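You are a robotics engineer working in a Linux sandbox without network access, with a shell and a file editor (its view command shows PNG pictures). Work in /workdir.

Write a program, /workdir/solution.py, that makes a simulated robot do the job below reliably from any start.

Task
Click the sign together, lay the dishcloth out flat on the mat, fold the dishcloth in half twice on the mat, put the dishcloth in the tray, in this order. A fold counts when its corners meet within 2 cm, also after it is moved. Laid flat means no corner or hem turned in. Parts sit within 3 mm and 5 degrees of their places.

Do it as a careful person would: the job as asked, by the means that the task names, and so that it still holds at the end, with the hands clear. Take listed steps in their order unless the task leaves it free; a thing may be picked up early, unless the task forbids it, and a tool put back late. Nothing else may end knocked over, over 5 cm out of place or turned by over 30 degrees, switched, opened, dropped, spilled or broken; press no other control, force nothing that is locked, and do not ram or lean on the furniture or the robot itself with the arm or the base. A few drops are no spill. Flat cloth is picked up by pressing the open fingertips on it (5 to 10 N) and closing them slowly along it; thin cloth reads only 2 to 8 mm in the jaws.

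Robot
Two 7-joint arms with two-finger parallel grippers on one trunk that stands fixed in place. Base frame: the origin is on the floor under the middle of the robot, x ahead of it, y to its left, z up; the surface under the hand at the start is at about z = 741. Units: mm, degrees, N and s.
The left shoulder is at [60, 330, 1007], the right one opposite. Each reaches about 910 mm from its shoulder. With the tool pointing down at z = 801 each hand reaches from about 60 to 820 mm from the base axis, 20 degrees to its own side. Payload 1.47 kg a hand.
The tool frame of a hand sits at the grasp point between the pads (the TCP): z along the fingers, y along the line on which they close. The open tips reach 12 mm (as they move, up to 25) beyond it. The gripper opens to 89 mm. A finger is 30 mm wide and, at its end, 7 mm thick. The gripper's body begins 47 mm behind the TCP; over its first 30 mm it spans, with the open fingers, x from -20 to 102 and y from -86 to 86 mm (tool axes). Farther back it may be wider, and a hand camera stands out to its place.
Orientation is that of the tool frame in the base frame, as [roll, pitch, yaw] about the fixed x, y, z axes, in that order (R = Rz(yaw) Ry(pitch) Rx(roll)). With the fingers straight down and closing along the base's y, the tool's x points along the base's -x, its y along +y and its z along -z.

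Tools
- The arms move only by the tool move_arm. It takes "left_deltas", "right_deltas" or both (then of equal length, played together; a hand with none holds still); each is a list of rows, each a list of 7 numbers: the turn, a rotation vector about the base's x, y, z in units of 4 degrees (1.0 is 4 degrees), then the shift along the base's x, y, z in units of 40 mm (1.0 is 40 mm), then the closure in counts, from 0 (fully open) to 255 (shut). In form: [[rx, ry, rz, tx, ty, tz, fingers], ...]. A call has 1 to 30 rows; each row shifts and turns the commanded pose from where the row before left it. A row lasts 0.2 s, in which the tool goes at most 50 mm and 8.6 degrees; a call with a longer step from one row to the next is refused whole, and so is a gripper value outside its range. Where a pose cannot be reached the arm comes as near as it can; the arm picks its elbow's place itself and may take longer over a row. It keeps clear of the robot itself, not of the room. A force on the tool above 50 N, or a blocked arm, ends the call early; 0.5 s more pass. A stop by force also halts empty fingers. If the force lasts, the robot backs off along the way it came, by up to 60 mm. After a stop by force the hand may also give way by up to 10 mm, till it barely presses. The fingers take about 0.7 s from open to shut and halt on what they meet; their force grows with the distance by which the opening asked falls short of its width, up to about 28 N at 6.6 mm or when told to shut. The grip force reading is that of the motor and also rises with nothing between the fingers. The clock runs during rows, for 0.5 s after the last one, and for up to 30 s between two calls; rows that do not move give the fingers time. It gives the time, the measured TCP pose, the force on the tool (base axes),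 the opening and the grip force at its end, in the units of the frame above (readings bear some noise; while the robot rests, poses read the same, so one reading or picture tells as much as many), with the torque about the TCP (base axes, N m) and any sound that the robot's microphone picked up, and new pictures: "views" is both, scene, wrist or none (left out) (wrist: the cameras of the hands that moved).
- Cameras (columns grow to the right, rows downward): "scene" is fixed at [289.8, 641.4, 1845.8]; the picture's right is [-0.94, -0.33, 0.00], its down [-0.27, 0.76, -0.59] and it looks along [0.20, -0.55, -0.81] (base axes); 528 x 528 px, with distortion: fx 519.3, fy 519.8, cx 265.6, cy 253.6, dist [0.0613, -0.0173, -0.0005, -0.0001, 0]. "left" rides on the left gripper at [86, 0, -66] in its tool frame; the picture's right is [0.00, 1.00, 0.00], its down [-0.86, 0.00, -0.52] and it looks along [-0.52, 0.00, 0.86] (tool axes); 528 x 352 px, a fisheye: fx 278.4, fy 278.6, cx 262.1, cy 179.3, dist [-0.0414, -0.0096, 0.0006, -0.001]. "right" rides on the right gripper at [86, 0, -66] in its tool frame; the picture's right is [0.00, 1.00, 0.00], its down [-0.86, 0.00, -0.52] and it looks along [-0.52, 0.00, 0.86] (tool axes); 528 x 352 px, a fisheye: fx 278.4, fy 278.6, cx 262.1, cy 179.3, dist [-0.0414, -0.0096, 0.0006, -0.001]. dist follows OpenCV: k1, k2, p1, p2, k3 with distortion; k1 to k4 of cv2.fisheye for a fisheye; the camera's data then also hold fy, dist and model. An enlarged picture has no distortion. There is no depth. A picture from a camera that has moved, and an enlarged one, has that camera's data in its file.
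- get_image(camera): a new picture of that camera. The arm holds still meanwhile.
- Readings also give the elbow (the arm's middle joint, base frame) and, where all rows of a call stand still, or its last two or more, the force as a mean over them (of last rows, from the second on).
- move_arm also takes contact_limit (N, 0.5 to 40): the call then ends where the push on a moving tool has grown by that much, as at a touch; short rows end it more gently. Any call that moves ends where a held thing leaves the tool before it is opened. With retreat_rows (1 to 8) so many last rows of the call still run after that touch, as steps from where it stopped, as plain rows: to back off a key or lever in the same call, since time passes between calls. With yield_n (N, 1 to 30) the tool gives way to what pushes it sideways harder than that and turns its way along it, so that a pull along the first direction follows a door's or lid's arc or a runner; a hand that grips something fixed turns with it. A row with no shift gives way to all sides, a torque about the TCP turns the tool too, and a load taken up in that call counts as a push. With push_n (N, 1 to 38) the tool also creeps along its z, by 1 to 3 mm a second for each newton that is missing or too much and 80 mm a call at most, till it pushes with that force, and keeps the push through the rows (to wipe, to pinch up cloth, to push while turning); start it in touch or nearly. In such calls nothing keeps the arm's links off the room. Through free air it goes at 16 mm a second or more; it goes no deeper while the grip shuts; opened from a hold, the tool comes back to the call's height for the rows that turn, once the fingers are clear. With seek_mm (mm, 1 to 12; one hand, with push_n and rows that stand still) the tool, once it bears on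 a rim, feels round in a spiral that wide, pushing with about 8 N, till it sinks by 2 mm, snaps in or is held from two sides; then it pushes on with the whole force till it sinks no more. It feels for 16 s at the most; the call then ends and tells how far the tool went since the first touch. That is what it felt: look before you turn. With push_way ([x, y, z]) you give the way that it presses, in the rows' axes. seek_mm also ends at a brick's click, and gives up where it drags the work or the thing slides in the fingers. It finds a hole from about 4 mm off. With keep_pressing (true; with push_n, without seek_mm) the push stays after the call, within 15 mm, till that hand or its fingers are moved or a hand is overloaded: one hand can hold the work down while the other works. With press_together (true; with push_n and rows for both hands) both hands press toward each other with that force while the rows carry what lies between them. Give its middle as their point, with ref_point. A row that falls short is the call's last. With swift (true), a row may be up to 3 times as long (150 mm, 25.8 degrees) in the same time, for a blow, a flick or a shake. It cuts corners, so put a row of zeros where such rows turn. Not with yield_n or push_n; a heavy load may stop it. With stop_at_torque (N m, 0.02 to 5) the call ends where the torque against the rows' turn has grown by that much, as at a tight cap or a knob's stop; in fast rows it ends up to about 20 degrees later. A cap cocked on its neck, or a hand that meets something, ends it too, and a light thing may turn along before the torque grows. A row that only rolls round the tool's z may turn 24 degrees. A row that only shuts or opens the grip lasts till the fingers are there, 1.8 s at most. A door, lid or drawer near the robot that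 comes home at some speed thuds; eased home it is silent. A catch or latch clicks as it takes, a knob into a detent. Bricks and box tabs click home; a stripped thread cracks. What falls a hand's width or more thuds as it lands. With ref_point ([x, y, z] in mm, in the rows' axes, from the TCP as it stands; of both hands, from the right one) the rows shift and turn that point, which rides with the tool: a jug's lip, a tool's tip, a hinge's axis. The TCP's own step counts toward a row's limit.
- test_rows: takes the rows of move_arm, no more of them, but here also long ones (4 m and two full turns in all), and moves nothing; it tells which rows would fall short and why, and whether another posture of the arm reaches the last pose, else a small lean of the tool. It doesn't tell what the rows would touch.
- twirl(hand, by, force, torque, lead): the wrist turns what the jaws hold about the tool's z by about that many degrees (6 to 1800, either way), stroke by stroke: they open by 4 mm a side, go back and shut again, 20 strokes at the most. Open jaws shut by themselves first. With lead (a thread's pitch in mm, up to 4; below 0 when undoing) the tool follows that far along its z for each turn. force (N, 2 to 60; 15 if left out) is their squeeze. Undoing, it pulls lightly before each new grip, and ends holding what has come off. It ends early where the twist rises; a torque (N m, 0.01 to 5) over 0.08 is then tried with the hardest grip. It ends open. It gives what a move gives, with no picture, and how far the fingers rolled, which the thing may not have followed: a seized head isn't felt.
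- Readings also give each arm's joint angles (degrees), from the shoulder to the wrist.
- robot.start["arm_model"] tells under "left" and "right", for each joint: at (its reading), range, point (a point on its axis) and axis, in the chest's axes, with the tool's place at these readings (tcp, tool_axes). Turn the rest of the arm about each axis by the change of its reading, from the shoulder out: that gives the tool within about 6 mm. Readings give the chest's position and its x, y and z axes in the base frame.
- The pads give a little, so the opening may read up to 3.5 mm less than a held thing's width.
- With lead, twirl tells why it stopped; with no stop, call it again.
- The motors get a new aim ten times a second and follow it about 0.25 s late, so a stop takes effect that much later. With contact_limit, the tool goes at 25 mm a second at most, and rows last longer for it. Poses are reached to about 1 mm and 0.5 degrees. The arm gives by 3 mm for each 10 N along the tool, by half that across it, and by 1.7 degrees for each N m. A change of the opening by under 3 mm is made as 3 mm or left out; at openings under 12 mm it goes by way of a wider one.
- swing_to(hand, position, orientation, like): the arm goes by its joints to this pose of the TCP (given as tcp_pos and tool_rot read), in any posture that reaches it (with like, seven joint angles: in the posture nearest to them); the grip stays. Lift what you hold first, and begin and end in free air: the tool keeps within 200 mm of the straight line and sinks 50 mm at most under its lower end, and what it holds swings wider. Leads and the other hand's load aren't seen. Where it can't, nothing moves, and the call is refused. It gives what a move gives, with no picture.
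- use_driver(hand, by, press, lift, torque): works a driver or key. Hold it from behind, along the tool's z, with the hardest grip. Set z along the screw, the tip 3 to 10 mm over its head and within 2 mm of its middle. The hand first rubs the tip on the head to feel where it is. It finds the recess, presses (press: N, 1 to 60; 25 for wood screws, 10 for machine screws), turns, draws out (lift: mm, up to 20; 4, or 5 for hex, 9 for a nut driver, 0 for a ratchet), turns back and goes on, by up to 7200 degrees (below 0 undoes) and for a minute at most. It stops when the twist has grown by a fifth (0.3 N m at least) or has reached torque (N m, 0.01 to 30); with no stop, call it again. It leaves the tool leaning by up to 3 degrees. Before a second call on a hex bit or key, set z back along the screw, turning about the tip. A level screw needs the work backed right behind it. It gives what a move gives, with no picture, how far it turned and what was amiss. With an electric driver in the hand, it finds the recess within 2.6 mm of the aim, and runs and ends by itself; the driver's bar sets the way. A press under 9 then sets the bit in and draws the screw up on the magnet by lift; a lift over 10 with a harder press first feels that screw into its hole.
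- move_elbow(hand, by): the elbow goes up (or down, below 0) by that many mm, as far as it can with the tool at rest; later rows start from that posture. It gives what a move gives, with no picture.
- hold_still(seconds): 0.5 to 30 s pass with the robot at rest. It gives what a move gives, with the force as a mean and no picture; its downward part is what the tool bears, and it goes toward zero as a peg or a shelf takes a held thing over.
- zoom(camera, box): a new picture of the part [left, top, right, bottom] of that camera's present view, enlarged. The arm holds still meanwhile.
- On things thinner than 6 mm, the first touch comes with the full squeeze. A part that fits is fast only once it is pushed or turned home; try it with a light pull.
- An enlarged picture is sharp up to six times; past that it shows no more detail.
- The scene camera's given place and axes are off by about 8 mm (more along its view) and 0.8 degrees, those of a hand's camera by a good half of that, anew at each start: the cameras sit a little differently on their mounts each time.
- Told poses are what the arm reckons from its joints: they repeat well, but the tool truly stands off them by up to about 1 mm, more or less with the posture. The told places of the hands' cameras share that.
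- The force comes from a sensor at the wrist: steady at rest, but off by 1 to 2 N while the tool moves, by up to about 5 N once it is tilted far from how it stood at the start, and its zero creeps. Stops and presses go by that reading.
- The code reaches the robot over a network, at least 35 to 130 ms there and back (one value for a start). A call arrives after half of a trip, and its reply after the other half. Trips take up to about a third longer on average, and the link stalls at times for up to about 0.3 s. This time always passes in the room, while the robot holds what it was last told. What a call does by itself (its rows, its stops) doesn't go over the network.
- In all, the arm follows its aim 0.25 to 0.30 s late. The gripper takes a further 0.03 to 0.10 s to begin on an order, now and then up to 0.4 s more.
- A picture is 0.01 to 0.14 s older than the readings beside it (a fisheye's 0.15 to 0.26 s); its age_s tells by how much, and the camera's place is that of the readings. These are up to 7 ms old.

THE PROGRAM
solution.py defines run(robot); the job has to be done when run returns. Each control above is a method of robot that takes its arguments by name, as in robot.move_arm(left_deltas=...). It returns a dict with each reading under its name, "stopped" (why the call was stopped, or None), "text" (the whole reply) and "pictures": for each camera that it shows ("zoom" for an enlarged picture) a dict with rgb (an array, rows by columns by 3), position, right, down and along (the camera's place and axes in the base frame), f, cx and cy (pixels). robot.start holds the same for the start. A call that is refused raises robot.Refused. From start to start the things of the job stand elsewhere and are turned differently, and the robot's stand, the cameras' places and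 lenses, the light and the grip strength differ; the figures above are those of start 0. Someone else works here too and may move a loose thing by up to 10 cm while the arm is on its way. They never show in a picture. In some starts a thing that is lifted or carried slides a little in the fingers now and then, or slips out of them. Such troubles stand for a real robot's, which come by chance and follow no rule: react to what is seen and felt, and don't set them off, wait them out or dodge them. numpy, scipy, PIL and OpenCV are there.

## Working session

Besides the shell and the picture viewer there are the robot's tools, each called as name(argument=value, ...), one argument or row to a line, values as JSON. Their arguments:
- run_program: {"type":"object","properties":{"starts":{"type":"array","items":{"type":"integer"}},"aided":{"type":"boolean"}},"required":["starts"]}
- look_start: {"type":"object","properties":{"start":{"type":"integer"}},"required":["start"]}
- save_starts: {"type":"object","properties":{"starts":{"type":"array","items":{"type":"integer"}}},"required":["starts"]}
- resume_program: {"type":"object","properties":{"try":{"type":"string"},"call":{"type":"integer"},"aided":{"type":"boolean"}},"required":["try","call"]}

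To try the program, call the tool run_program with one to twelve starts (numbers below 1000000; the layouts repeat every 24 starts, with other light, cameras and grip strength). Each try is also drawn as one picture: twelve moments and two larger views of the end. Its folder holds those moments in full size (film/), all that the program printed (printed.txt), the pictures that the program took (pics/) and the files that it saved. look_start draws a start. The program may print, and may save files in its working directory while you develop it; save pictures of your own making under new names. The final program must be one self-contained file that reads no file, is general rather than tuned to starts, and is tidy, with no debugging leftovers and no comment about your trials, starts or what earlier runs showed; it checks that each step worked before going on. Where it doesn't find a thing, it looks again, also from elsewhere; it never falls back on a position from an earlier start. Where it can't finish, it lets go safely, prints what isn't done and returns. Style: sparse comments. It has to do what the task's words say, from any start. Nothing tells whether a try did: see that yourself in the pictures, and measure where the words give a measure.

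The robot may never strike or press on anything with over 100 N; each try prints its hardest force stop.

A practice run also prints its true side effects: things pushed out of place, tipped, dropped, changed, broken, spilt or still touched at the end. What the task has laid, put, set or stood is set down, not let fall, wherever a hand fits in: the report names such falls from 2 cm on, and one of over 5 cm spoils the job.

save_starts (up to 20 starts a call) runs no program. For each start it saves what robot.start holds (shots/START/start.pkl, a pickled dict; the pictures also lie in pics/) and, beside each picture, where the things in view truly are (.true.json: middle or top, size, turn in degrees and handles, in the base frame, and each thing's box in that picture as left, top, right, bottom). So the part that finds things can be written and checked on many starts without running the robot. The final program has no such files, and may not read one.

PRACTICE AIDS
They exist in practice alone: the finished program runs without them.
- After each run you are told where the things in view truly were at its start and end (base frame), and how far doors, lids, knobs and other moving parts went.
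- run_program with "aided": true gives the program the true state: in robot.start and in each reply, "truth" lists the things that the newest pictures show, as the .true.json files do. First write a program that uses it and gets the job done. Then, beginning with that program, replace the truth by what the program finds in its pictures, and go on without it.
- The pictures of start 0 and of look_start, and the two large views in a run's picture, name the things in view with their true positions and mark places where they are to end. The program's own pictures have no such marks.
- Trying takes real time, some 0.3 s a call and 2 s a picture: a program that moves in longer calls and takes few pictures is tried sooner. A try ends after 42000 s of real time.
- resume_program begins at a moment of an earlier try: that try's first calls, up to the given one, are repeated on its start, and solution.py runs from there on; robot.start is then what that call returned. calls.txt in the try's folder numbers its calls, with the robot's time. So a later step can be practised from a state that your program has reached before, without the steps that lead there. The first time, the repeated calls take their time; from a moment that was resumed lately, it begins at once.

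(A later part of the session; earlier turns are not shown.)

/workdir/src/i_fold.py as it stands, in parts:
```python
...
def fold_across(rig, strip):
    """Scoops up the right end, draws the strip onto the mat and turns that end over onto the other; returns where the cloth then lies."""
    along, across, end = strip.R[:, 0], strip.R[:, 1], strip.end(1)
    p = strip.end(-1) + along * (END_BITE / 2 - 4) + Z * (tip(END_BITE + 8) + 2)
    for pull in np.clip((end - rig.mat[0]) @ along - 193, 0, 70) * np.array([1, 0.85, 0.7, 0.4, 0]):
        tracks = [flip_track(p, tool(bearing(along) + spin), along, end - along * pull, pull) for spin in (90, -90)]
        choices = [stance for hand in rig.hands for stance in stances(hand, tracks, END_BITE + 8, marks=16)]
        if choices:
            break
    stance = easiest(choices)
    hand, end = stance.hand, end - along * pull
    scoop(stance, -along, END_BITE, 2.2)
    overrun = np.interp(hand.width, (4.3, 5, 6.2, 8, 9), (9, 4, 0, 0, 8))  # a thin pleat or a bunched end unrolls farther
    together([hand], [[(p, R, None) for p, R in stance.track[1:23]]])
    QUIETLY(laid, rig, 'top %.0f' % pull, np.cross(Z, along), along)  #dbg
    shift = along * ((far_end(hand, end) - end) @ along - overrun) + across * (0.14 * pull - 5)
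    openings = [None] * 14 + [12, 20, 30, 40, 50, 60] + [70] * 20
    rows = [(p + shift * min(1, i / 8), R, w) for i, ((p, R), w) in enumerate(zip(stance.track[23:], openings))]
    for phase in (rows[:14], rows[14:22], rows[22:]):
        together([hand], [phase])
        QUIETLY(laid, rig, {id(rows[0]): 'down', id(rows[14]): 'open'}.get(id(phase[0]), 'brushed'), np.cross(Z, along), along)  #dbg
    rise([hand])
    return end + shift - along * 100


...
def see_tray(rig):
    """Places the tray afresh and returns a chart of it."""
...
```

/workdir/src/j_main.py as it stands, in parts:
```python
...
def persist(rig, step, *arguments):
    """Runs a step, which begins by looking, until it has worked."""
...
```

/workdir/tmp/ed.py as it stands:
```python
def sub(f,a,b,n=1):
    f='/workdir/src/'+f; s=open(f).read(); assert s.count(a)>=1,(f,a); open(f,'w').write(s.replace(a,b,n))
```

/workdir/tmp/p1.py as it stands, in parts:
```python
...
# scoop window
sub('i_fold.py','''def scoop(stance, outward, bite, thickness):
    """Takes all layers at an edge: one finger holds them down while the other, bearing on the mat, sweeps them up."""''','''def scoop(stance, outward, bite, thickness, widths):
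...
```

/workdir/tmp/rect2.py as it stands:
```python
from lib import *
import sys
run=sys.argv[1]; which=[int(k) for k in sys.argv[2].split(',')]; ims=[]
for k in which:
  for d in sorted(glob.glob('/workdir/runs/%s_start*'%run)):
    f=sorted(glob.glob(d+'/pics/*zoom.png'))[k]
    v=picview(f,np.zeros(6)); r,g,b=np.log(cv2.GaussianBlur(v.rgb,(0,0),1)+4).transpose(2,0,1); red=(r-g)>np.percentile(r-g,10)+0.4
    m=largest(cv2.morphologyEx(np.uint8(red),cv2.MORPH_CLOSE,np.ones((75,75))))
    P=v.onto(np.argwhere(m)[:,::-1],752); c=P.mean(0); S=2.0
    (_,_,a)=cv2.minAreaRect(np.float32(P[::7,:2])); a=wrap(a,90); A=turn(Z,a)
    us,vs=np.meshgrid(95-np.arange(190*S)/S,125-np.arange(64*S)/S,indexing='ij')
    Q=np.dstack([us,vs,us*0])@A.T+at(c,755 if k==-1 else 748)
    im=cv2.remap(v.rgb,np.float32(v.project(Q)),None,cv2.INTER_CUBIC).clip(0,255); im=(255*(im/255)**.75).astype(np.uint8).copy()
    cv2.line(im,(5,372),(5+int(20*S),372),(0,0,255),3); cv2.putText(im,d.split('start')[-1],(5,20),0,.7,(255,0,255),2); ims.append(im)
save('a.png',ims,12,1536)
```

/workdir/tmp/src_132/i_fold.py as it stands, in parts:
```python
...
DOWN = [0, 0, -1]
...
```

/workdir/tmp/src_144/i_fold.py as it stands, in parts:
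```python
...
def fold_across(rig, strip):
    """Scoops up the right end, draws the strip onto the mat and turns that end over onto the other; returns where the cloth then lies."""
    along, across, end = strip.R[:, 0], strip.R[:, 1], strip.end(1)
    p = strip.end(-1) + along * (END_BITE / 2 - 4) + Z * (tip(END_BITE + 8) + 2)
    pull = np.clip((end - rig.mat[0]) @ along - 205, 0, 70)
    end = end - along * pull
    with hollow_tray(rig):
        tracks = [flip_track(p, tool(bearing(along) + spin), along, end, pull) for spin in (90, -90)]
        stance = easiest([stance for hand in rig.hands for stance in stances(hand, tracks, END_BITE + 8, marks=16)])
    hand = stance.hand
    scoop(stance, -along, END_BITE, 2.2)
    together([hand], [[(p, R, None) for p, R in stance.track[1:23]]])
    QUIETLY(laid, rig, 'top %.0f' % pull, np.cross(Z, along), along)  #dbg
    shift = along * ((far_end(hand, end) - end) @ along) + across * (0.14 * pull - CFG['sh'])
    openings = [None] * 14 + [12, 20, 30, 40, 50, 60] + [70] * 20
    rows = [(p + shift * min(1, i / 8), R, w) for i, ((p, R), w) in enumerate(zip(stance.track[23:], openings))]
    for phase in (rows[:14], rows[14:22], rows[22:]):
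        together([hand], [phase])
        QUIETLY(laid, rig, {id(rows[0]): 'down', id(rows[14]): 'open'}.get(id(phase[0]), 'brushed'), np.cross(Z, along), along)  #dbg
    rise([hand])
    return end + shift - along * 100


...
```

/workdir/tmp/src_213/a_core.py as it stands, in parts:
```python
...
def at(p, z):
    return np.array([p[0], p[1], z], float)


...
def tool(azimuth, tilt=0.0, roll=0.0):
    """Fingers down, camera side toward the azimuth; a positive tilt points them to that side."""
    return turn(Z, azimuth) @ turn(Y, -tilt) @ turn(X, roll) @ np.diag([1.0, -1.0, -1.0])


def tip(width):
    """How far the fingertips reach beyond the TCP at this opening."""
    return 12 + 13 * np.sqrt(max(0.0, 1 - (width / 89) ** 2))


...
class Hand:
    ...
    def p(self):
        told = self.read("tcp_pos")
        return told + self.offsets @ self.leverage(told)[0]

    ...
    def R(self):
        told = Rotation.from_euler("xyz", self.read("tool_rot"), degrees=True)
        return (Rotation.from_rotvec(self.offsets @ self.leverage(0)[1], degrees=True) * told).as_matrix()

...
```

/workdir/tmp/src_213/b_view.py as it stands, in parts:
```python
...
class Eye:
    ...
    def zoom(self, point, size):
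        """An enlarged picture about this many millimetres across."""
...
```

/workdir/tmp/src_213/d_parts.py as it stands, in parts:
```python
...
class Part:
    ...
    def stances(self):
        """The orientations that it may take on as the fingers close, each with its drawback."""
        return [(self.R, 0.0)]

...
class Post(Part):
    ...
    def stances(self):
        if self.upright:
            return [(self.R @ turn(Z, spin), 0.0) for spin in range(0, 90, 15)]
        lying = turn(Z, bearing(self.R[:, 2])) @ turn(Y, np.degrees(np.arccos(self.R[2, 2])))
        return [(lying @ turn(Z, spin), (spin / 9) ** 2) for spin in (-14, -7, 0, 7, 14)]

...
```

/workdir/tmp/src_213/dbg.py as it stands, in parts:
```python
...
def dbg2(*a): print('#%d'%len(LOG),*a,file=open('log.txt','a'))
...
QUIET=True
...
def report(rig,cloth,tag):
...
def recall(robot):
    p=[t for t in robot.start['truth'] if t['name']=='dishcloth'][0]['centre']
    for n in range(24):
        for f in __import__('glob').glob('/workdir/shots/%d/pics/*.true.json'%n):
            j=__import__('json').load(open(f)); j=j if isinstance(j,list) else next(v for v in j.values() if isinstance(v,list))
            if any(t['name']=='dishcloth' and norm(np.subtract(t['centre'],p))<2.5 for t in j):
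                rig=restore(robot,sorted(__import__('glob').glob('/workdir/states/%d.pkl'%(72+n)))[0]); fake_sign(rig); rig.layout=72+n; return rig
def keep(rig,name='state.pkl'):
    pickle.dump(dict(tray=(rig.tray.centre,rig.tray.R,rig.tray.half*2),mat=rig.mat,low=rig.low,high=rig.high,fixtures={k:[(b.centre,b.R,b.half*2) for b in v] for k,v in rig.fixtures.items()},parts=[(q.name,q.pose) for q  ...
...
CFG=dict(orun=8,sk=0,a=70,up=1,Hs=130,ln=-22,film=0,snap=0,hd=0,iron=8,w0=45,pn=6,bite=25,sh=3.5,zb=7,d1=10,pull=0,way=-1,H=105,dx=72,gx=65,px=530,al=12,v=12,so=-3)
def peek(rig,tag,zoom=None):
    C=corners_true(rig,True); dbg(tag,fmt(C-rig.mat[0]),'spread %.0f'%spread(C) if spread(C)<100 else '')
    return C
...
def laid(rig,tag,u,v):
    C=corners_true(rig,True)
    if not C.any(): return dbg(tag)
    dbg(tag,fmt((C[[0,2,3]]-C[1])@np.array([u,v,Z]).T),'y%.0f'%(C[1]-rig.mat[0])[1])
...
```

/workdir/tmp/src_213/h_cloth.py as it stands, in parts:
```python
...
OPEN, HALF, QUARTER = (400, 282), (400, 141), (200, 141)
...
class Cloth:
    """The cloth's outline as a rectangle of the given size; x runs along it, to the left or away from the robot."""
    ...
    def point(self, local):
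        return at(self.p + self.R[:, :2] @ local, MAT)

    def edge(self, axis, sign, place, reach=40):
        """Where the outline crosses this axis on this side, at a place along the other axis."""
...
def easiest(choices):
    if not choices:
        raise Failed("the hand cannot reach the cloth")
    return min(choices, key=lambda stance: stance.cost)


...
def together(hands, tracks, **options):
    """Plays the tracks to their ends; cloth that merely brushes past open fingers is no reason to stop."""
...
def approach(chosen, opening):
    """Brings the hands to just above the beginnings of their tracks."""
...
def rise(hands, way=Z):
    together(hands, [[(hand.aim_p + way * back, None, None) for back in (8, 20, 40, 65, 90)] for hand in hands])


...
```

```bash
cd /workdir; grep -n -A22 "^def straighten" tmp/final_197.py; cat dev/e80.py; cat dev/e82.py | head -60; cat mk.sh
```

```text
2537:def straighten(rig, laid):
2538-    """Strokes the top sheet toward the open end, which pulls out any twist that it got on the way."""
2539-    hand, opening = rig.right, 70
2540-    way = [laid.point((60 + d, -12)) + Z * (12 + tip(opening)) for d in range(9)]
2541-    stance = easiest(stances(hand, [[(p, tool(laid.yaw + spin)) for p in way] for spin in (0, 180)], opening))
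2542-    approach([stance], opening)
2543-    together([hand], [[(None, None, None)] * 3])
2544-    bear_on([hand], 3)
2545-    together([hand], [[(at(p, hand.aim_p[2]), None, None) for p in way]], push_n=3, push_way=DOWN)
2546-    rise([hand])
2547-
2548-
2549-# ---------------------------------------------------------------- the job
2550-
2551-def persist(rig, step, *arguments):
2552-    """Runs a step, which begins by looking, until it has worked."""
2553-    for attempt in range(3):
2554-        try:
2555-            return step(rig, attempt, *arguments)
2556-        except Failed as why:
2557-            print(f"Trying again: {why}.")
2558-            back_off(rig)
2559-    raise Hopeless("it failed three times")
def resumed(robot):
    name,line=open('/workdir/dev/cfgs.txt').read().strip().split(' ',1); CFG.update(eval('dict(%s)'%line))
    n=int(name.split('start')[1])
    if 'arm_model' not in robot.start:
        robot.start['arm_model']=pickle.load(open('/workdir/shots/%d/start.pkl'%(n%24),'rb'))['arm_model']
    for s in ('left','right'): robot.start.setdefault('pictures',{}).update(robot.get_image(camera=s)['pictures'])
    robot.start.update({k:v for k,v in robot.hold_still(seconds=.5).items() if k!='pictures'})
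    rig=restore(robot,'/workdir/runs/%s/state.pkl'%name); ORDER[:]=[3,2,1,0]
    return rig
def tell(rig,tag):
    rig.call('get_image',camera='right'); C=corners_true(rig)
    print(tag,fmt((C[[0,2,3]]-C[1])*(-1,1,1)),'S%.0f'%spread(C),fmt(C[1]),'tip %.1f'%(rig.right.p[2]-tip(rig.right.width)-744),rig.right.force)
def brush(rig,laid,a,b,h,opening,spin,step=4):
    hand=rig.right
    way=[laid.point(q)+Z*(3+h+tip(opening)) for q in [a,*polyline([a,b],step)]]
    stance=easiest(stances(hand,[[(p+Z*10,tool(laid.yaw+spin+s)) for p in way] for s in (0,180)],opening))
    approach([stance],opening)
    together([hand],[hand.line(way[0],step=3)+[(None,None,None)]*2]); tell(rig,' down')
    together([hand],[[(p,None,None) for p in way]]); tell(rig,' slid')
    rise([hand]); tell(rig,' up')
def run(robot):
    rig=resumed(robot)
    for k,args in enumerate(CFG['do']):
        cloth=Cloth(see_tray(rig),QUARTER); rig.right.eye.zoom(cloth.p,300); tell(rig,str(args))
        C=corners_true(rig)
        if (C[2]-C[3])[0]>-6 and not CFG.get('all'): return
        e=cloth.edge(1,1,75,30); print(' edges %.0f %.0f'%(e,cloth.edge(1,-1,75,30)))
        o=np.array([0,e-70.5])*CFG.get('rel',0); brush(rig,cloth,args[0]+o,args[1]+o,*args[2:])
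    cloth=Cloth(see_tray(rig),QUARTER); rig.right.eye.zoom(cloth.p,300)
def scoop2(stance, outward, bite, thickness):
    rig=stance.hand.rig; c=CFG
    T=lambda tag: c.get('tr') and laid(rig,tag,np.cross(outward,Z),-outward)
    hand, opening, R, axis = stance.hand, bite + 8, stance.track[0][1], np.cross(outward, Z)
    roll, push = np.degrees(thickness / (opening + 7)), c.get('push',11)
    approach([stance], opening)
    hand.play(hand.line(R=turn(axis, -roll) @ R) + [(None, None, None)] * 3)
    force, torque = hand.force, hand.torque
    for _ in range(5):
        together([hand], [[(None, turn(axis, -roll) @ R, None)] * 6], push_n=push)
        load = hand.force - force
        miss = c.get('lev',0.08) * (opening + 7) - (1000 * (hand.torque - torque) @ axis - tip(opening) * load @ outward) / max(load[2], 3)
        dbg2('miss %.1f roll %.2f' % (miss, roll), hand.p, load)  #dbg
        if abs(miss) < 4:
            break
        roll += np.clip(miss, -20, 20) * push / 220
    start = hand.aim_p; T('pressed')
    inner=lambda: (hand.p+hand.R[:,2]*tip(hand.width)-outward*hand.width/2)@outward
    i0=inner()
    sweep = [(start - outward * (opening / 2+c.get('lead',0)) * t, turn(axis, -roll - c.get('rl',2.2) * t) @ R, opening * (1 - t)) for t in ramp(c.get('ns',10))]
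    together([hand], [sweep + [(None, None, 0)] * 6], push_n=push); di=inner()-i0; T('swept')
    low = hand.aim_p
    w = float(hand.width); F=(hand.force-force)@outward
    together([hand], [hand.line(low + Z * 30 - outward * c.get('bk',3), R, step=8) + [(None, None, None)] * 2])
    dbg('scoop', w, float(hand.width),'finger %.1f F %.1f'%(di,F))  #dbg
    if not 2.65 < hand.width < 20:
        together([hand], [hand.line(low + Z * 10, step=8) + [(low + Z * 10 + outward * w / 2, None, w) for w in range(14, 85, 14)]])
        rise([hand])
        raise Failed("not all layers of the cloth were taken")
def ways_over(tray, p, outward):
    across = tray.R[:, 1]; c=CFG
    goal = tray_goal(tray, p)
    ahead, length = unit(at(goal - p, 0)), norm(at(goal - p, 0))
    rim = length - 137 / abs(ahead @ across)
    way = polyline([(0, 30), (max(5, rim - 130), 35), (max(10, rim - 50), c['H']), (rim + 130, c['H']), (length + 75, 40), (length + 72, 24)], c['v'])
    for spin, lean in itertools.product((90, -90), (36, 28, 20, 12)):
        R, axis, twist = tool(bearing(outward) + spin), np.cross(Z, ahead), wrap(bearing(ahead) - bearing(outward))+c.get('ct',0)
        track = []
        leans = np.r_[c['ln'] * np.minimum(1, np.arange(1, len(way) - 1) / 7), (lean - c['ln']) * ramp(14) + c['ln']]
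        for i, ((s, z), leaning) in enumerate(zip([*way, *way[-1:].repeat(12, 0)], leans)):
            now = turn(ahead,c.get('cr',0)*min(1,(i+1)/10,max(0,(len(way)-i)/8))) @ turn(axis, leaning) @ turn(Z, twist * min(1, (i + 1) / 10)) @ R
            track.append((at(p, MAT) + ahead * s + Z * z - now[:, 2] * tip(0), now))
        parted = track[-1][0] + turn(axis, lean) @ -ahead * 14
        leaving = [(parted + ahead * 35 * t + Z * 60 * t * t, now) for t in ramp(8)]
        yield [(p, R), *track, *leaving], (45 - lean) / 3
def put_away(rig, quarter, bite):
    hand, outward = rig.right, -quarter.R[:, 0]; c=CFG
    p = quarter.point(np.array([quarter.edge(0, -1, c['so'], 25), c['so']])) - outward * (bite / 2 - 4) + Z * (tip(bite + 8) + 2)
    tracks, drawbacks = zip(*ways_over(rig.tray, p - outward * (bite / 2 + 7) + Z * 30, outward))
    stance = easiest(stances(hand, [[(p, track[0][1]), *track] for track in tracks], 34, np.array(drawbacks), 24))
    dbg2('way', stance.cost.round(1), stance.track[-1][1][:, 2], 'heading %.0f' % bearing(stance.track[-9][0] - p))  #dbg
    dbg2('camera',fmt(stance.track[0][1][:,0]))
    scoop2(stance, outward, bite, 3.4)
    rows = [(p, R, None) for p, R in stance.track[2:]]
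    laid(rig, 's', np.cross(outward, Z), -outward)  #dbg
    k=c.get('tr') or 999
    for i in range(0,len(rows)-8,k):
        together([hand], [rows[:-8][i:i+k]])
        if c.get('tr'):
            laid(rig,'r%d z%.0f'%(i+k,hand.p[2]-765), np.cross(outward, Z), -outward); rig.call('zoom',camera='scene',box=scene_box(rig,hand.p-outward*60-Z*40,62))
#!/bin/bash
cd /workdir; cat src/[a-z]_*.py src/dbg.py dev/$1.py > solution.py
```

```bash
cd /workdir/tmp; python3 - <<'E'
from ed import sub
sub('i_fold.py',"across * (0.14 * pull - 5)","across * (0.14 * pull - CFG['sh'])")
sub('dbg.py',"sh=3.5","sh=5")
E
cd ..; cat > dev/e84.py <<'E'
def nudge(rig,laid,push,L,spin,inset,x0):
    hand=rig.right; y=laid.edge(1,1,x0,40)-inset
    way=[laid.point((x0+d,y+d*CFG.get('sl',.2)))+Z*(14+tip(0)) for d in np.linspace(0,L,9)]
    stance=easiest(stances(hand,[[(p+Z*6,tool(laid.yaw+spin+s)) for p in way] for s in (0,180)],0))
    approach([stance],0)
    together([hand],[hand.line(way[0],step=3)+[(None,None,None)]*3]); f0=hand.force
    together([hand],[[(None,None,None)]*10],push_n=push,push_way=DOWN)
    a=(hand.p[2]-tip(0)-744,hand.force-f0)
    together([hand],[[(at(p,hand.aim_p[2]),None,None) for p in way]+[(None,None,None)]*3],push_n=push,push_way=DOWN)
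    dbg2('nudge',(push,L,spin,inset,x0),'h %.1f'%a[0],a[1].round(1),'h %.1f'%(hand.p[2]-tip(0)-744),(hand.force-f0).round(1))
    laid_=globals()['laid']; laid_(rig,'n',laid.R[:,1],laid.R[:,0])
    rise([hand])
def run(robot):
    global QUIET; c=CFG; QUIET=True
    rig=recall(robot); keep(rig); rig.left_to_do=collections.defaultdict(int,{"putting the cloth in the tray":0})
    line=[l for l in open('/workdir/dev/cfgs.txt') if l.startswith(('%d '%rig.layout,'* '))][0].split(' ',1)[1].strip(); dbg2('CFG',line)
    c.update(eval('dict(%s)'%line))
    try:
        place = persist(rig, first_fold); place = persist(rig, second_fold, place); persist(rig, into_tray, place)
        for args in (*c['nu'],None):
            cloth=Cloth(see_tray(rig),QUARTER); report(rig,cloth,'tray'); rig.right.eye.zoom(cloth.p,300)
            if args: nudge(rig,cloth,*args)
    except (Failed,Hopeless) as why: print('FAILED',why); peek(rig,'end')
E
python3 - <<'E'
V=['((3,10,0,14,60),(3,10,0,14,60))','((1.5,10,0,14,60),(1.5,10,0,14,60))','((3,10,0,30,10),(3,10,0,30,10))']
open('/workdir/dev/cfgs.txt','w').write(''.join('%d sh=3,nu=%s\n'%(s,V[i%3]) for i,s in enumerate([72,74,76,77,79,80,82,85,86])))
E
./mk.sh e84
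```

```text
(no output)
```

run_program(
  starts=[72,74,76,77,79,80,82,85,86],
  aided=true,
)

```text
start 72: the program ran to its end; ended at 377 s after 209 calls; force stops 0; side effects: none; picture: runs/215_start72/film.png
truly, at the start (base frame, mm): card frame middle [678.0, -317.0, 769.0], turned -164.0 degrees; offer card middle [693.0, 149.0, 778.0], turned -87.0 degrees; header clip middle [689.0, 272.0, 755.0], turned 82.0 degrees; sign post middle [685.0, -209.0, 749.0], turned 176.0 degrees; sign post middle [670.0, -111.0, 749.0], turned 98.0 degrees; dishcloth middle [458.0, 253.0, 739.0], its own corners [[316.0, 462.0, 741.0], [273.0, 199.0, 674.0], [592.0, 52.0, 742.0], [691.0, 315.0, 741.0]], 100% lying open; mat top [490.0, -100.0, 741.0], turned -90.0 degrees; show tray top [545.0, -543.0, 744.0], turned -80.0 degrees
truly, at the end (base frame, mm): card frame middle [678.0, -317.0, 769.0], turned -164.0 degrees; offer card middle [693.0, 149.0, 778.0], turned -87.0 degrees; header clip middle [689.0, 272.0, 755.0], turned 82.0 degrees; sign post middle [685.0, -208.0, 749.0], turned 86.0 degrees; sign post middle [670.0, -111.0, 749.0], turned 98.0 degrees; dishcloth middle [544.0, -528.0, 750.0], its own corners [[583.0, -425.0, 764.0], [579.0, -425.0, 764.0], [586.0, -422.0, 764.0], [589.0, -425.0, 759.0]], 27% lying open; mat top [490.0, -100.0, 741.0], turned -90.0 degrees; show tray top [545.0, -543.0, 744.0], turned -80.0 degrees; tray middle [545.0, -543.0, 772.0], turned -80.0 degrees

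start 74: the program ran to its end; ended at 272 s after 151 calls; force stops 0; side effects: none; picture: runs/215_start74/film.png
truly, at the start (base frame, mm): card frame middle [746.0, -218.0, 768.0], turned 42.0 degrees; offer card middle [724.0, 163.0, 778.0], turned -62.0 degrees; header clip middle [749.0, 254.0, 755.0], turned -138.0 degrees; sign post middle [667.0, -189.0, 749.0], turned -68.0 degrees; dishcloth middle [449.0, 237.0, 739.0], its own corners [[273.0, 397.0, 711.0], [276.0, 119.0, 690.0], [634.0, 90.0, 742.0], [655.0, 361.0, 741.0]], 95% lying open; mat top [490.0, -100.0, 741.0], turned -90.0 degrees; show tray top [610.0, -449.0, 744.0], turned -94.0 degrees; card block middle [723.0, 162.0, 750.0], turned -62.0 degrees; sign foot middle [715.0, 0.0, 752.0], turned -90.0 degrees
truly, at the end (base frame, mm): card frame middle [746.0, -218.0, 768.0], turned 42.0 degrees; offer card middle [724.0, 163.0, 778.0], turned -62.0 degrees; header clip middle [749.0, 254.0, 755.0], turned -138.0 degrees; sign post middle [616.0, 198.0, 749.0], turned 124.0 degrees; sign post middle [667.0, -189.0, 749.0], turned -68.0 degrees; dishcloth middle [533.0, -455.0, 751.0], its own corners [[579.0, -348.0, 760.0], [576.0, -348.0, 748.0], [582.0, -350.0, 746.0], [585.0, -356.0, 745.0]], 26% lying open; mat top [490.0, -100.0, 741.0], turned -90.0 degrees; show tray top [610.0, -449.0, 744.0], turned -94.0 degrees; tray middle [610.0, -449.0, 771.0], turned -94.0 degrees
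FAILED the hand cannot reach the cloth

start 76: the program ran to its end; ended at 490 s after 269 calls; force stops 0; side effects: none; picture: runs/215_start76/film.png
truly, at the start (base frame, mm): card frame middle [619.0, -209.0, 769.0], turned 18.0 degrees; offer card middle [644.0, 78.0, 778.0], turned -92.0 degrees; header clip middle [706.0, 148.0, 755.0], turned 96.0 degrees; sign post middle [659.0, -328.0, 749.0], turned 115.0 degrees; sign post middle [742.0, -320.0, 749.0], turned -153.0 degrees; dishcloth middle [402.0, 270.0, 739.0], its own corners [[249.0, 472.0, 741.0], [223.0, 204.0, 671.0], [547.0, 77.0, 742.0], [631.0, 345.0, 741.0]], 100% lying open; mat top [440.0, -150.0, 741.0], turned -90.0 degrees; show tray top [490.0, -585.0, 744.0], turned -92.0 degrees
truly, at the end (base frame, mm): card frame middle [619.0, -209.0, 769.0], turned 18.0 degrees; offer card middle [644.0, 78.0, 778.0], turned -92.0 degrees; header clip middle [706.0, 148.0, 755.0], turned 96.0 degrees; sign post middle [659.0, -328.0, 749.0], turned 115.0 degrees; sign post middle [742.0, -320.0, 749.0], turned -153.0 degrees; dishcloth middle [411.0, -568.0, 751.0], its own corners [[479.0, -475.0, 760.0], [472.0, -475.0, 759.0], [473.0, -475.0, 757.0], [475.0, -476.0, 755.0]], 26% lying open; mat top [440.0, -150.0, 741.0], turned -90.0 degrees; show tray top [490.0, -585.0, 744.0], turned -92.0 degrees; tray middle [490.0, -585.0, 772.0], turned -92.0 degrees
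Trying again: not all layers of the cloth were taken.

start 77: the program ran to its end; ended at 329 s after 187 calls; force stops 0; side effects: none; picture: runs/215_start77/film.png
truly, at the start (base frame, mm): card frame middle [683.0, -55.0, 768.0], turned -178.0 degrees; offer card middle [697.0, 162.0, 778.0], turned -103.0 degrees; header clip middle [634.0, 251.0, 755.0], turned 95.0 degrees; sign post middle [738.0, -223.0, 749.0], turned 125.0 degrees; sign post middle [677.0, -166.0, 749.0], turned -86.0 degrees; dishcloth middle [400.0, 307.0, 739.0], its own corners [[221.0, 406.0, 675.0], [227.0, 132.0, 738.0], [622.0, 213.0, 741.0], [561.0, 488.0, 741.0]], 100% lying open; mat top [440.0, -50.0, 741.0], turned -90.0 degrees; show tray top [524.0, -487.0, 744.0], turned -81.0 degrees; sign foot middle [665.0, 50.0, 752.0], turned -90.0 degrees; card block middle [696.0, 162.0, 750.0], turned -103.0 degrees; tray middle [524.0, -487.0, 771.0], turned -81.0 degrees
truly, at the end (base frame, mm): card frame middle [683.0, -55.0, 768.0], turned -178.0 degrees; offer card middle [697.0, 162.0, 778.0], turned -103.0 degrees; header clip middle [634.0, 251.0, 755.0], turned 95.0 degrees; sign post middle [738.0, -223.0, 749.0], turned 125.0 degrees; sign post middle [677.0, -166.0, 749.0], turned -86.0 degrees; dishcloth middle [493.0, -479.0, 751.0], its own corners [[537.0, -377.0, 761.0], [535.0, -378.0, 759.0], [533.0, -373.0, 761.0], [537.0, -376.0, 753.0]], 26% lying open; mat top [440.0, -50.0, 741.0], turned -90.0 degrees; show tray top [524.0, -487.0, 744.0], turned -81.0 degrees; tray middle [524.0, -487.0, 772.0], turned -81.0 degrees

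start 79: the program ran to its end; ended at 341 s after 191 calls; force stops 0; side effects: none; picture: runs/215_start79/film.png
truly, at the start (base frame, mm): card frame middle [712.0, -244.0, 768.0], turned 175.0 degrees; offer card middle [581.0, 219.0, 778.0], turned -60.0 degrees; header clip middle [592.0, 334.0, 755.0], turned -137.0 degrees; sign post middle [651.0, -147.0, 749.0], turned -98.0 degrees; sign post middle [597.0, -94.0, 749.0], turned 95.0 degrees; dishcloth middle [361.0, 337.0, 739.0], its own corners [[212.0, 542.0, 741.0], [173.0, 276.0, 679.0], [502.0, 141.0, 742.0], [592.0, 407.0, 741.0]], 100% lying open; mat top [390.0, -50.0, 741.0], turned -90.0 degrees; show tray top [499.0, -434.0, 744.0], turned -95.0 degrees; card block middle [579.0, 218.0, 750.0], turned -60.0 degrees; sign foot middle [615.0, 50.0, 752.0], turned -90.0 degrees; leaflet middle [812.0, 90.0, 873.0], turned -90.0 degrees
truly, at the end (base frame, mm): card frame middle [712.0, -244.0, 768.0], turned 175.0 degrees; offer card middle [581.0, 219.0, 778.0], turned -60.0 degrees; header clip middle [585.0, 335.0, 755.0], turned -144.0 degrees; sign post middle [651.0, -147.0, 749.0], turned -98.0 degrees; sign post middle [597.0, -94.0, 749.0], turned 95.0 degrees; dishcloth middle [417.0, -418.0, 750.0], its own corners [[477.0, -321.0, 758.0], [476.0, -322.0, 753.0], [483.0, -323.0, 752.0], [486.0, -326.0, 746.0]], 27% lying open; mat top [390.0, -50.0, 741.0], turned -90.0 degrees; show tray top [493.0, -431.0, 744.0], turned -94.0 degrees; tray middle [493.0, -431.0, 772.0], turned -94.0 degrees

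start 80: the program ran to its end; ended at 422 s after 233 calls; force stops 0; side effects: none; picture: runs/215_start80/film.png
truly, at the start (base frame, mm): card frame middle [684.0, -127.0, 768.0], turned -114.0 degrees; offer card middle [679.0, 257.0, 778.0], turned -88.0 degrees; header clip middle [702.0, 403.0, 755.0], turned 6.0 degrees; sign post middle [610.0, 261.0, 749.0], turned -27.0 degrees; sign post middle [803.0, -183.0, 749.0], turned 130.0 degrees; dishcloth middle [409.0, 314.0, 740.0], its own corners [[273.0, 526.0, 741.0], [222.0, 265.0, 677.0], [545.0, 121.0, 742.0], [633.0, 347.0, 741.0]], 97% lying open; mat top [440.0, 0.0, 741.0], turned -90.0 degrees; show tray top [522.0, -421.0, 744.0], turned -87.0 degrees; card block middle [677.0, 256.0, 750.0], turned -88.0 degrees; sign foot middle [665.0, 100.0, 752.0], turned -90.0 degrees; tray middle [522.0, -421.0, 771.0], turned -87.0 degrees
truly, at the end (base frame, mm): card frame middle [684.0, -127.0, 768.0], turned -114.0 degrees; offer card middle [679.0, 257.0, 778.0], turned -88.0 degrees; header clip middle [702.0, 403.0, 755.0], turned 6.0 degrees; sign post middle [610.0, 261.0, 749.0], turned -27.0 degrees; sign post middle [803.0, -183.0, 749.0], turned 130.0 degrees; dishcloth middle [455.0, -407.0, 750.0], its own corners [[514.0, -313.0, 765.0], [508.0, -309.0, 763.0], [514.0, -309.0, 761.0], [518.0, -313.0, 754.0]], 26% lying open; mat top [440.0, 0.0, 741.0], turned -90.0 degrees; show tray top [522.0, -421.0, 744.0], turned -87.0 degrees; tray middle [522.0, -421.0, 772.0], turned -87.0 degrees

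start 82: the program ran to its end; ended at 341 s after 190 calls; force stops 0; side effects: none; picture: runs/215_start82/film.png
truly, at the start (base frame, mm): card frame middle [700.0, -240.0, 768.0], turned -79.0 degrees; offer card middle [743.0, 162.0, 778.0], turned -100.0 degrees; header clip middle [721.0, 269.0, 755.0], turned -3.0 degrees; sign post middle [676.0, -98.0, 750.0], turned -20.0 degrees; sign post middle [767.0, -70.0, 749.0], turned 109.0 degrees; dishcloth middle [461.0, 312.0, 740.0], its own corners [[267.0, 431.0, 698.0], [274.0, 153.0, 736.0], [673.0, 198.0, 741.0], [637.0, 477.0, 741.0]], 100% lying open; mat top [490.0, -50.0, 741.0], turned -90.0 degrees; show tray top [592.0, -472.0, 744.0], turned -91.0 degrees; sign foot middle [715.0, 50.0, 752.0], turned -90.0 degrees
truly, at the end (base frame, mm): card frame middle [700.0, -240.0, 768.0], turned -79.0 degrees; offer card middle [743.0, 162.0, 778.0], turned -100.0 degrees; header clip middle [721.0, 269.0, 755.0], turned -3.0 degrees; sign post middle [676.0, -98.0, 750.0], turned -20.0 degrees; sign post middle [767.0, -70.0, 749.0], turned 109.0 degrees; dishcloth middle [500.0, -455.0, 750.0], its own corners [[556.0, -358.0, 763.0], [556.0, -355.0, 752.0], [564.0, -357.0, 749.0], [567.0, -362.0, 745.0]], 27% lying open; mat top [490.0, -50.0, 741.0], turned -90.0 degrees; show tray top [576.0, -462.0, 744.0], turned -91.0 degrees; tray middle [576.0, -462.0, 772.0], turned -91.0 degrees

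start 85: the program ran to its end; ended at 378 s after 205 calls; force stops 0; side effects: none; picture: runs/215_start85/film.png
truly, at the start (base frame, mm): card frame middle [709.0, -202.0, 768.0], turned -128.0 degrees; offer card middle [615.0, 223.0, 778.0], turned -64.0 degrees; header clip middle [547.0, 405.0, 755.0], turned 57.0 degrees; sign post middle [599.0, -66.0, 775.0], turned -109.0 degrees; sign post middle [591.0, -142.0, 749.0], turned -141.0 degrees; dishcloth middle [373.0, 349.0, 742.0], its own corners [[222.0, 549.0, 741.0], [165.0, 282.0, 697.0], [521.0, 160.0, 742.0], [585.0, 426.0, 751.0]], 100% lying open; mat top [390.0, -50.0, 741.0], turned -90.0 degrees; show tray top [501.0, -437.0, 744.0], turned -84.0 degrees; card block middle [613.0, 223.0, 750.0], turned -64.0 degrees; sign foot middle [615.0, 50.0, 752.0], turned -90.0 degrees; tray middle [501.0, -437.0, 771.0], turned -84.0 degrees; leaflet middle [774.0, 87.0, 873.0], turned -91.0 degrees
truly, at the end (base frame, mm): card frame middle [709.0, -202.0, 768.0], turned -128.0 degrees; offer card middle [615.0, 223.0, 778.0], turned -64.0 degrees; header clip middle [547.0, 405.0, 755.0], turned 57.0 degrees; sign post middle [599.0, -66.0, 775.0], turned -109.0 degrees; sign post middle [591.0, -142.0, 749.0], turned -141.0 degrees; dishcloth middle [428.0, -432.0, 750.0], its own corners [[475.0, -328.0, 757.0], [475.0, -329.0, 752.0], [486.0, -329.0, 750.0], [489.0, -332.0, 745.0]], 27% lying open; mat top [390.0, -50.0, 741.0], turned -90.0 degrees; show tray top [498.0, -434.0, 744.0], turned -84.0 degrees; tray middle [498.0, -434.0, 772.0], turned -84.0 degrees

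start 86: the program ran to its end; ended at 358 s after 207 calls; force stops 0; side effects: none; picture: runs/215_start86/film.png
truly, at the start (base frame, mm): card frame middle [751.0, -263.0, 768.0], turned -141.0 degrees; offer card middle [763.0, 161.0, 778.0], turned -71.0 degrees; header clip middle [779.0, 326.0, 755.0], turned -79.0 degrees; sign post middle [690.0, 205.0, 749.0], turned -34.0 degrees; sign post middle [721.0, -60.0, 749.0], turned 54.0 degrees; dishcloth middle [510.0, 308.0, 739.0], its own corners [[378.0, 523.0, 741.0], [322.0, 264.0, 675.0], [637.0, 106.0, 742.0], [741.0, 358.0, 741.0]], 100% lying open; mat top [540.0, -50.0, 741.0], turned -90.0 degrees; show tray top [629.0, -493.0, 744.0], turned -84.0 degrees
truly, at the end (base frame, mm): card frame middle [751.0, -263.0, 768.0], turned -141.0 degrees; offer card middle [763.0, 161.0, 778.0], turned -71.0 degrees; header clip middle [780.0, 326.0, 755.0], turned -81.0 degrees; sign post middle [696.0, 202.0, 749.0], turned -37.0 degrees; sign post middle [721.0, -60.0, 749.0], turned 54.0 degrees; dishcloth middle [546.0, -485.0, 751.0], its own corners [[601.0, -386.0, 761.0], [595.0, -385.0, 760.0], [600.0, -386.0, 756.0], [604.0, -389.0, 751.0]], 26% lying open; mat top [540.0, -50.0, 741.0], turned -90.0 degrees; show tray top [629.0, -493.0, 744.0], turned -84.0 degrees; tray middle [629.0, -493.0, 772.0], turned -84.0 degrees
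```

```bash
cd /workdir; cp tmp/final_213.py solution.py; cat > tmp/c7.py <<'E'
import sys,glob
for d in sorted(glob.glob('/workdir/runs/%s_start*'%sys.argv[1])):
    L=[l.split()[1:] for l in open(d+'/log.txt')]; o=[d.split('start')[-1]]
    for w in L:
        if not w: continue
        if w[0]=='scoop': o.append('%s/%s'%(w[1],w[2]))
        if w[0]=='quarter' and 'SPREAD' in w: q='Q'+str(eval(w[-3])[1:]).replace(' ','')+w[-1]
        if w[0]=='s': o.append(q)
        if w[0]=='tray' and len(w)==2: c1=eval(w[1])[1]
        if w[0]=='tray' and 'SPREAD' in w: o.append('T'+str(eval(w[-3])[1:]).replace(' ','')+w[-1]+' y%d'%c1[1])
        if w[0]=='nudge' and len(sys.argv)>2: o.append('\n   '+' '.join(w[6:]))
    print(*o)
E
python3 tmp/c7.py 215 v; cd tmp; sed -i "s/save('a.png',ims,12,1536)/n=len(ims)\/\/len(which); save('a.png',ims,n,128*n)/" rect2.py; python3 rect2.py 215 -3,-2,-1
```

```text
72 8.2/6.1 6.1/3.1 Q[[8,1,1],[4,-4,9]]11 T[[8,-1,-1],[2,-4,4]]11 y-329 
   h 3.7 [-1. 0.4 3.7] h 3.8 [ 0.5 -0.6 2.6] T[[9,-1,0],[4,-3,1]]12 y-326 
   h 3.7 [-0.9 0.2 3.9] h 3.9 [ 0.5 -1. 2.8] T[[8,-1,0],[4,-2,0]]11 y-324
74 6.4/6.0 3.7/3.2 Q[[7,8,1],[4,4,10]]14 T[[5,3,2],[2,3,14]]18 y-250
76 6.9/5.9 2.6/2.6 3.6/3.6 Q[[0,3,1],[-8,-1,6]]11 T[[1,0,1],[-6,-3,10]]13 y-332 
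   h 3.1 [-0.1 0.1 4. ] h 3.2 [ 0.1 -1.1 4.5] T[[0,0,2],[-6,-2,6]]9 y-329 
   h 2.7 [-0.5 0.6 4.3] h 2.9 [ 1. -1.1 3.5] T[[1,0,2],[-6,0,3]]7 y-327
77 6.5/4.8 3.1/2.7 Q[[2,1,2],[2,-5,9]]10 T[[0,-7,2],[-2,-7,8]]11 y-331 
   h 3.6 [-0.7 0.2 3.2] h 3.4 [ 0.1 -0.8 3.3] T[[0,-7,-2],[-3,-6,0]]11 y-327 
   h 3.7 [-0.6 0.1 3. ] h 3.8 [ 0.3 -1.3 3.4] T[[-1,-5,-2],[-3,-5,0]]9 y-325
79 8.7/6.9 4.5/3.9 Q[[7,5,1],[5,6,10]]16 T[[7,1,1],[2,-1,8]]14 y-279 
   h 11.2 [-0.6 0.2 -0.6] h 11.6 [-0.5 -0.4 -0.6] T[[7,1,0],[4,1,7]]14 y-277 
   h 11.1 [-0.4 -0.1 -0.6] h 11.5 [-0.4 -0.6 -0.6] T[[7,1,1],[6,2,6]]16 y-275
80 8.0/6.0 4.4/4.0 Q[[2,4,1],[-2,4,9]]13 T[[7,1,2],[1,-6,12]]15 y-318 
   h 3.3 [-0.1 -0.6 3.1] h 3.4 [ 0.3 -0.7 2.9] T[[7,1,2],[0,-4,4]]16 y-314 
   h 3.4 [-0.2 0.9 3. ] h 3.2 [ 0.5 -1.1 2.9] T[[6,0,2],[0,-4,4]]14 y-311
82 8.4/6.3 3.9/3.9 Q[[4,7,1],[1,2,13]]16 T[[7,2,1],[1,-6,13]]19 y-318 
   h 9.4 [0.6 0.2 1.8] h 7.5 [-0.7 -1.1 2.3] T[[7,1,1],[2,-7,14]]19 y-313 
   h 6.6 [1.3 0.6 3.9] h 6.2 [ 1.1 -1.2 3.1] T[[8,2,3],[8,-1,14]]21 y-309
85 8.5/6.0 4.4/4.0 Q[[9,6,1],[6,1,10]]16 T[[11,0,2],[6,-4,10]]15 y-285 
   h 6.0 [ 0.3 -0.1 0.5] h 5.0 [ 0.5 -0.6 2.1] T[[10,1,2],[9,1,6]]16 y-284 
   h 6.4 [ 0.3 0.1 -0.1] h 5.2 [ 0.5 -0.3 0.8] T[[11,1,2],[11,2,7]]19 y-281
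86 6.5/5.6 4.0/3.7 Q[[1,6,1],[-4,4,9]]13 T[[6,2,3],[-1,-1,11]]13 y-344 
   h 3.5 [-0.1 -0.6 2.7] h 3.6 [ 0.3 -0.8 2.7] T[[5,2,3],[-1,0,6]]13 y-341 
   h 3.5 [-0.7 0.4 2.8] h 3.5 [ 0.4 -0.7 2.7] T[[5,2,4],[-1,0,5]]13 y-338Traceback (most recent call last):
  File "/workdir/tmp/rect2.py", line 6, in <module>
    f=sorted(glob.glob(d+'/pics/*zoom.png'))[k]
      ~~~~~~~~~~~~~~~~~~~~~~~~~~~~~~~~~~~~~~^^^
IndexError: list index out of range
```

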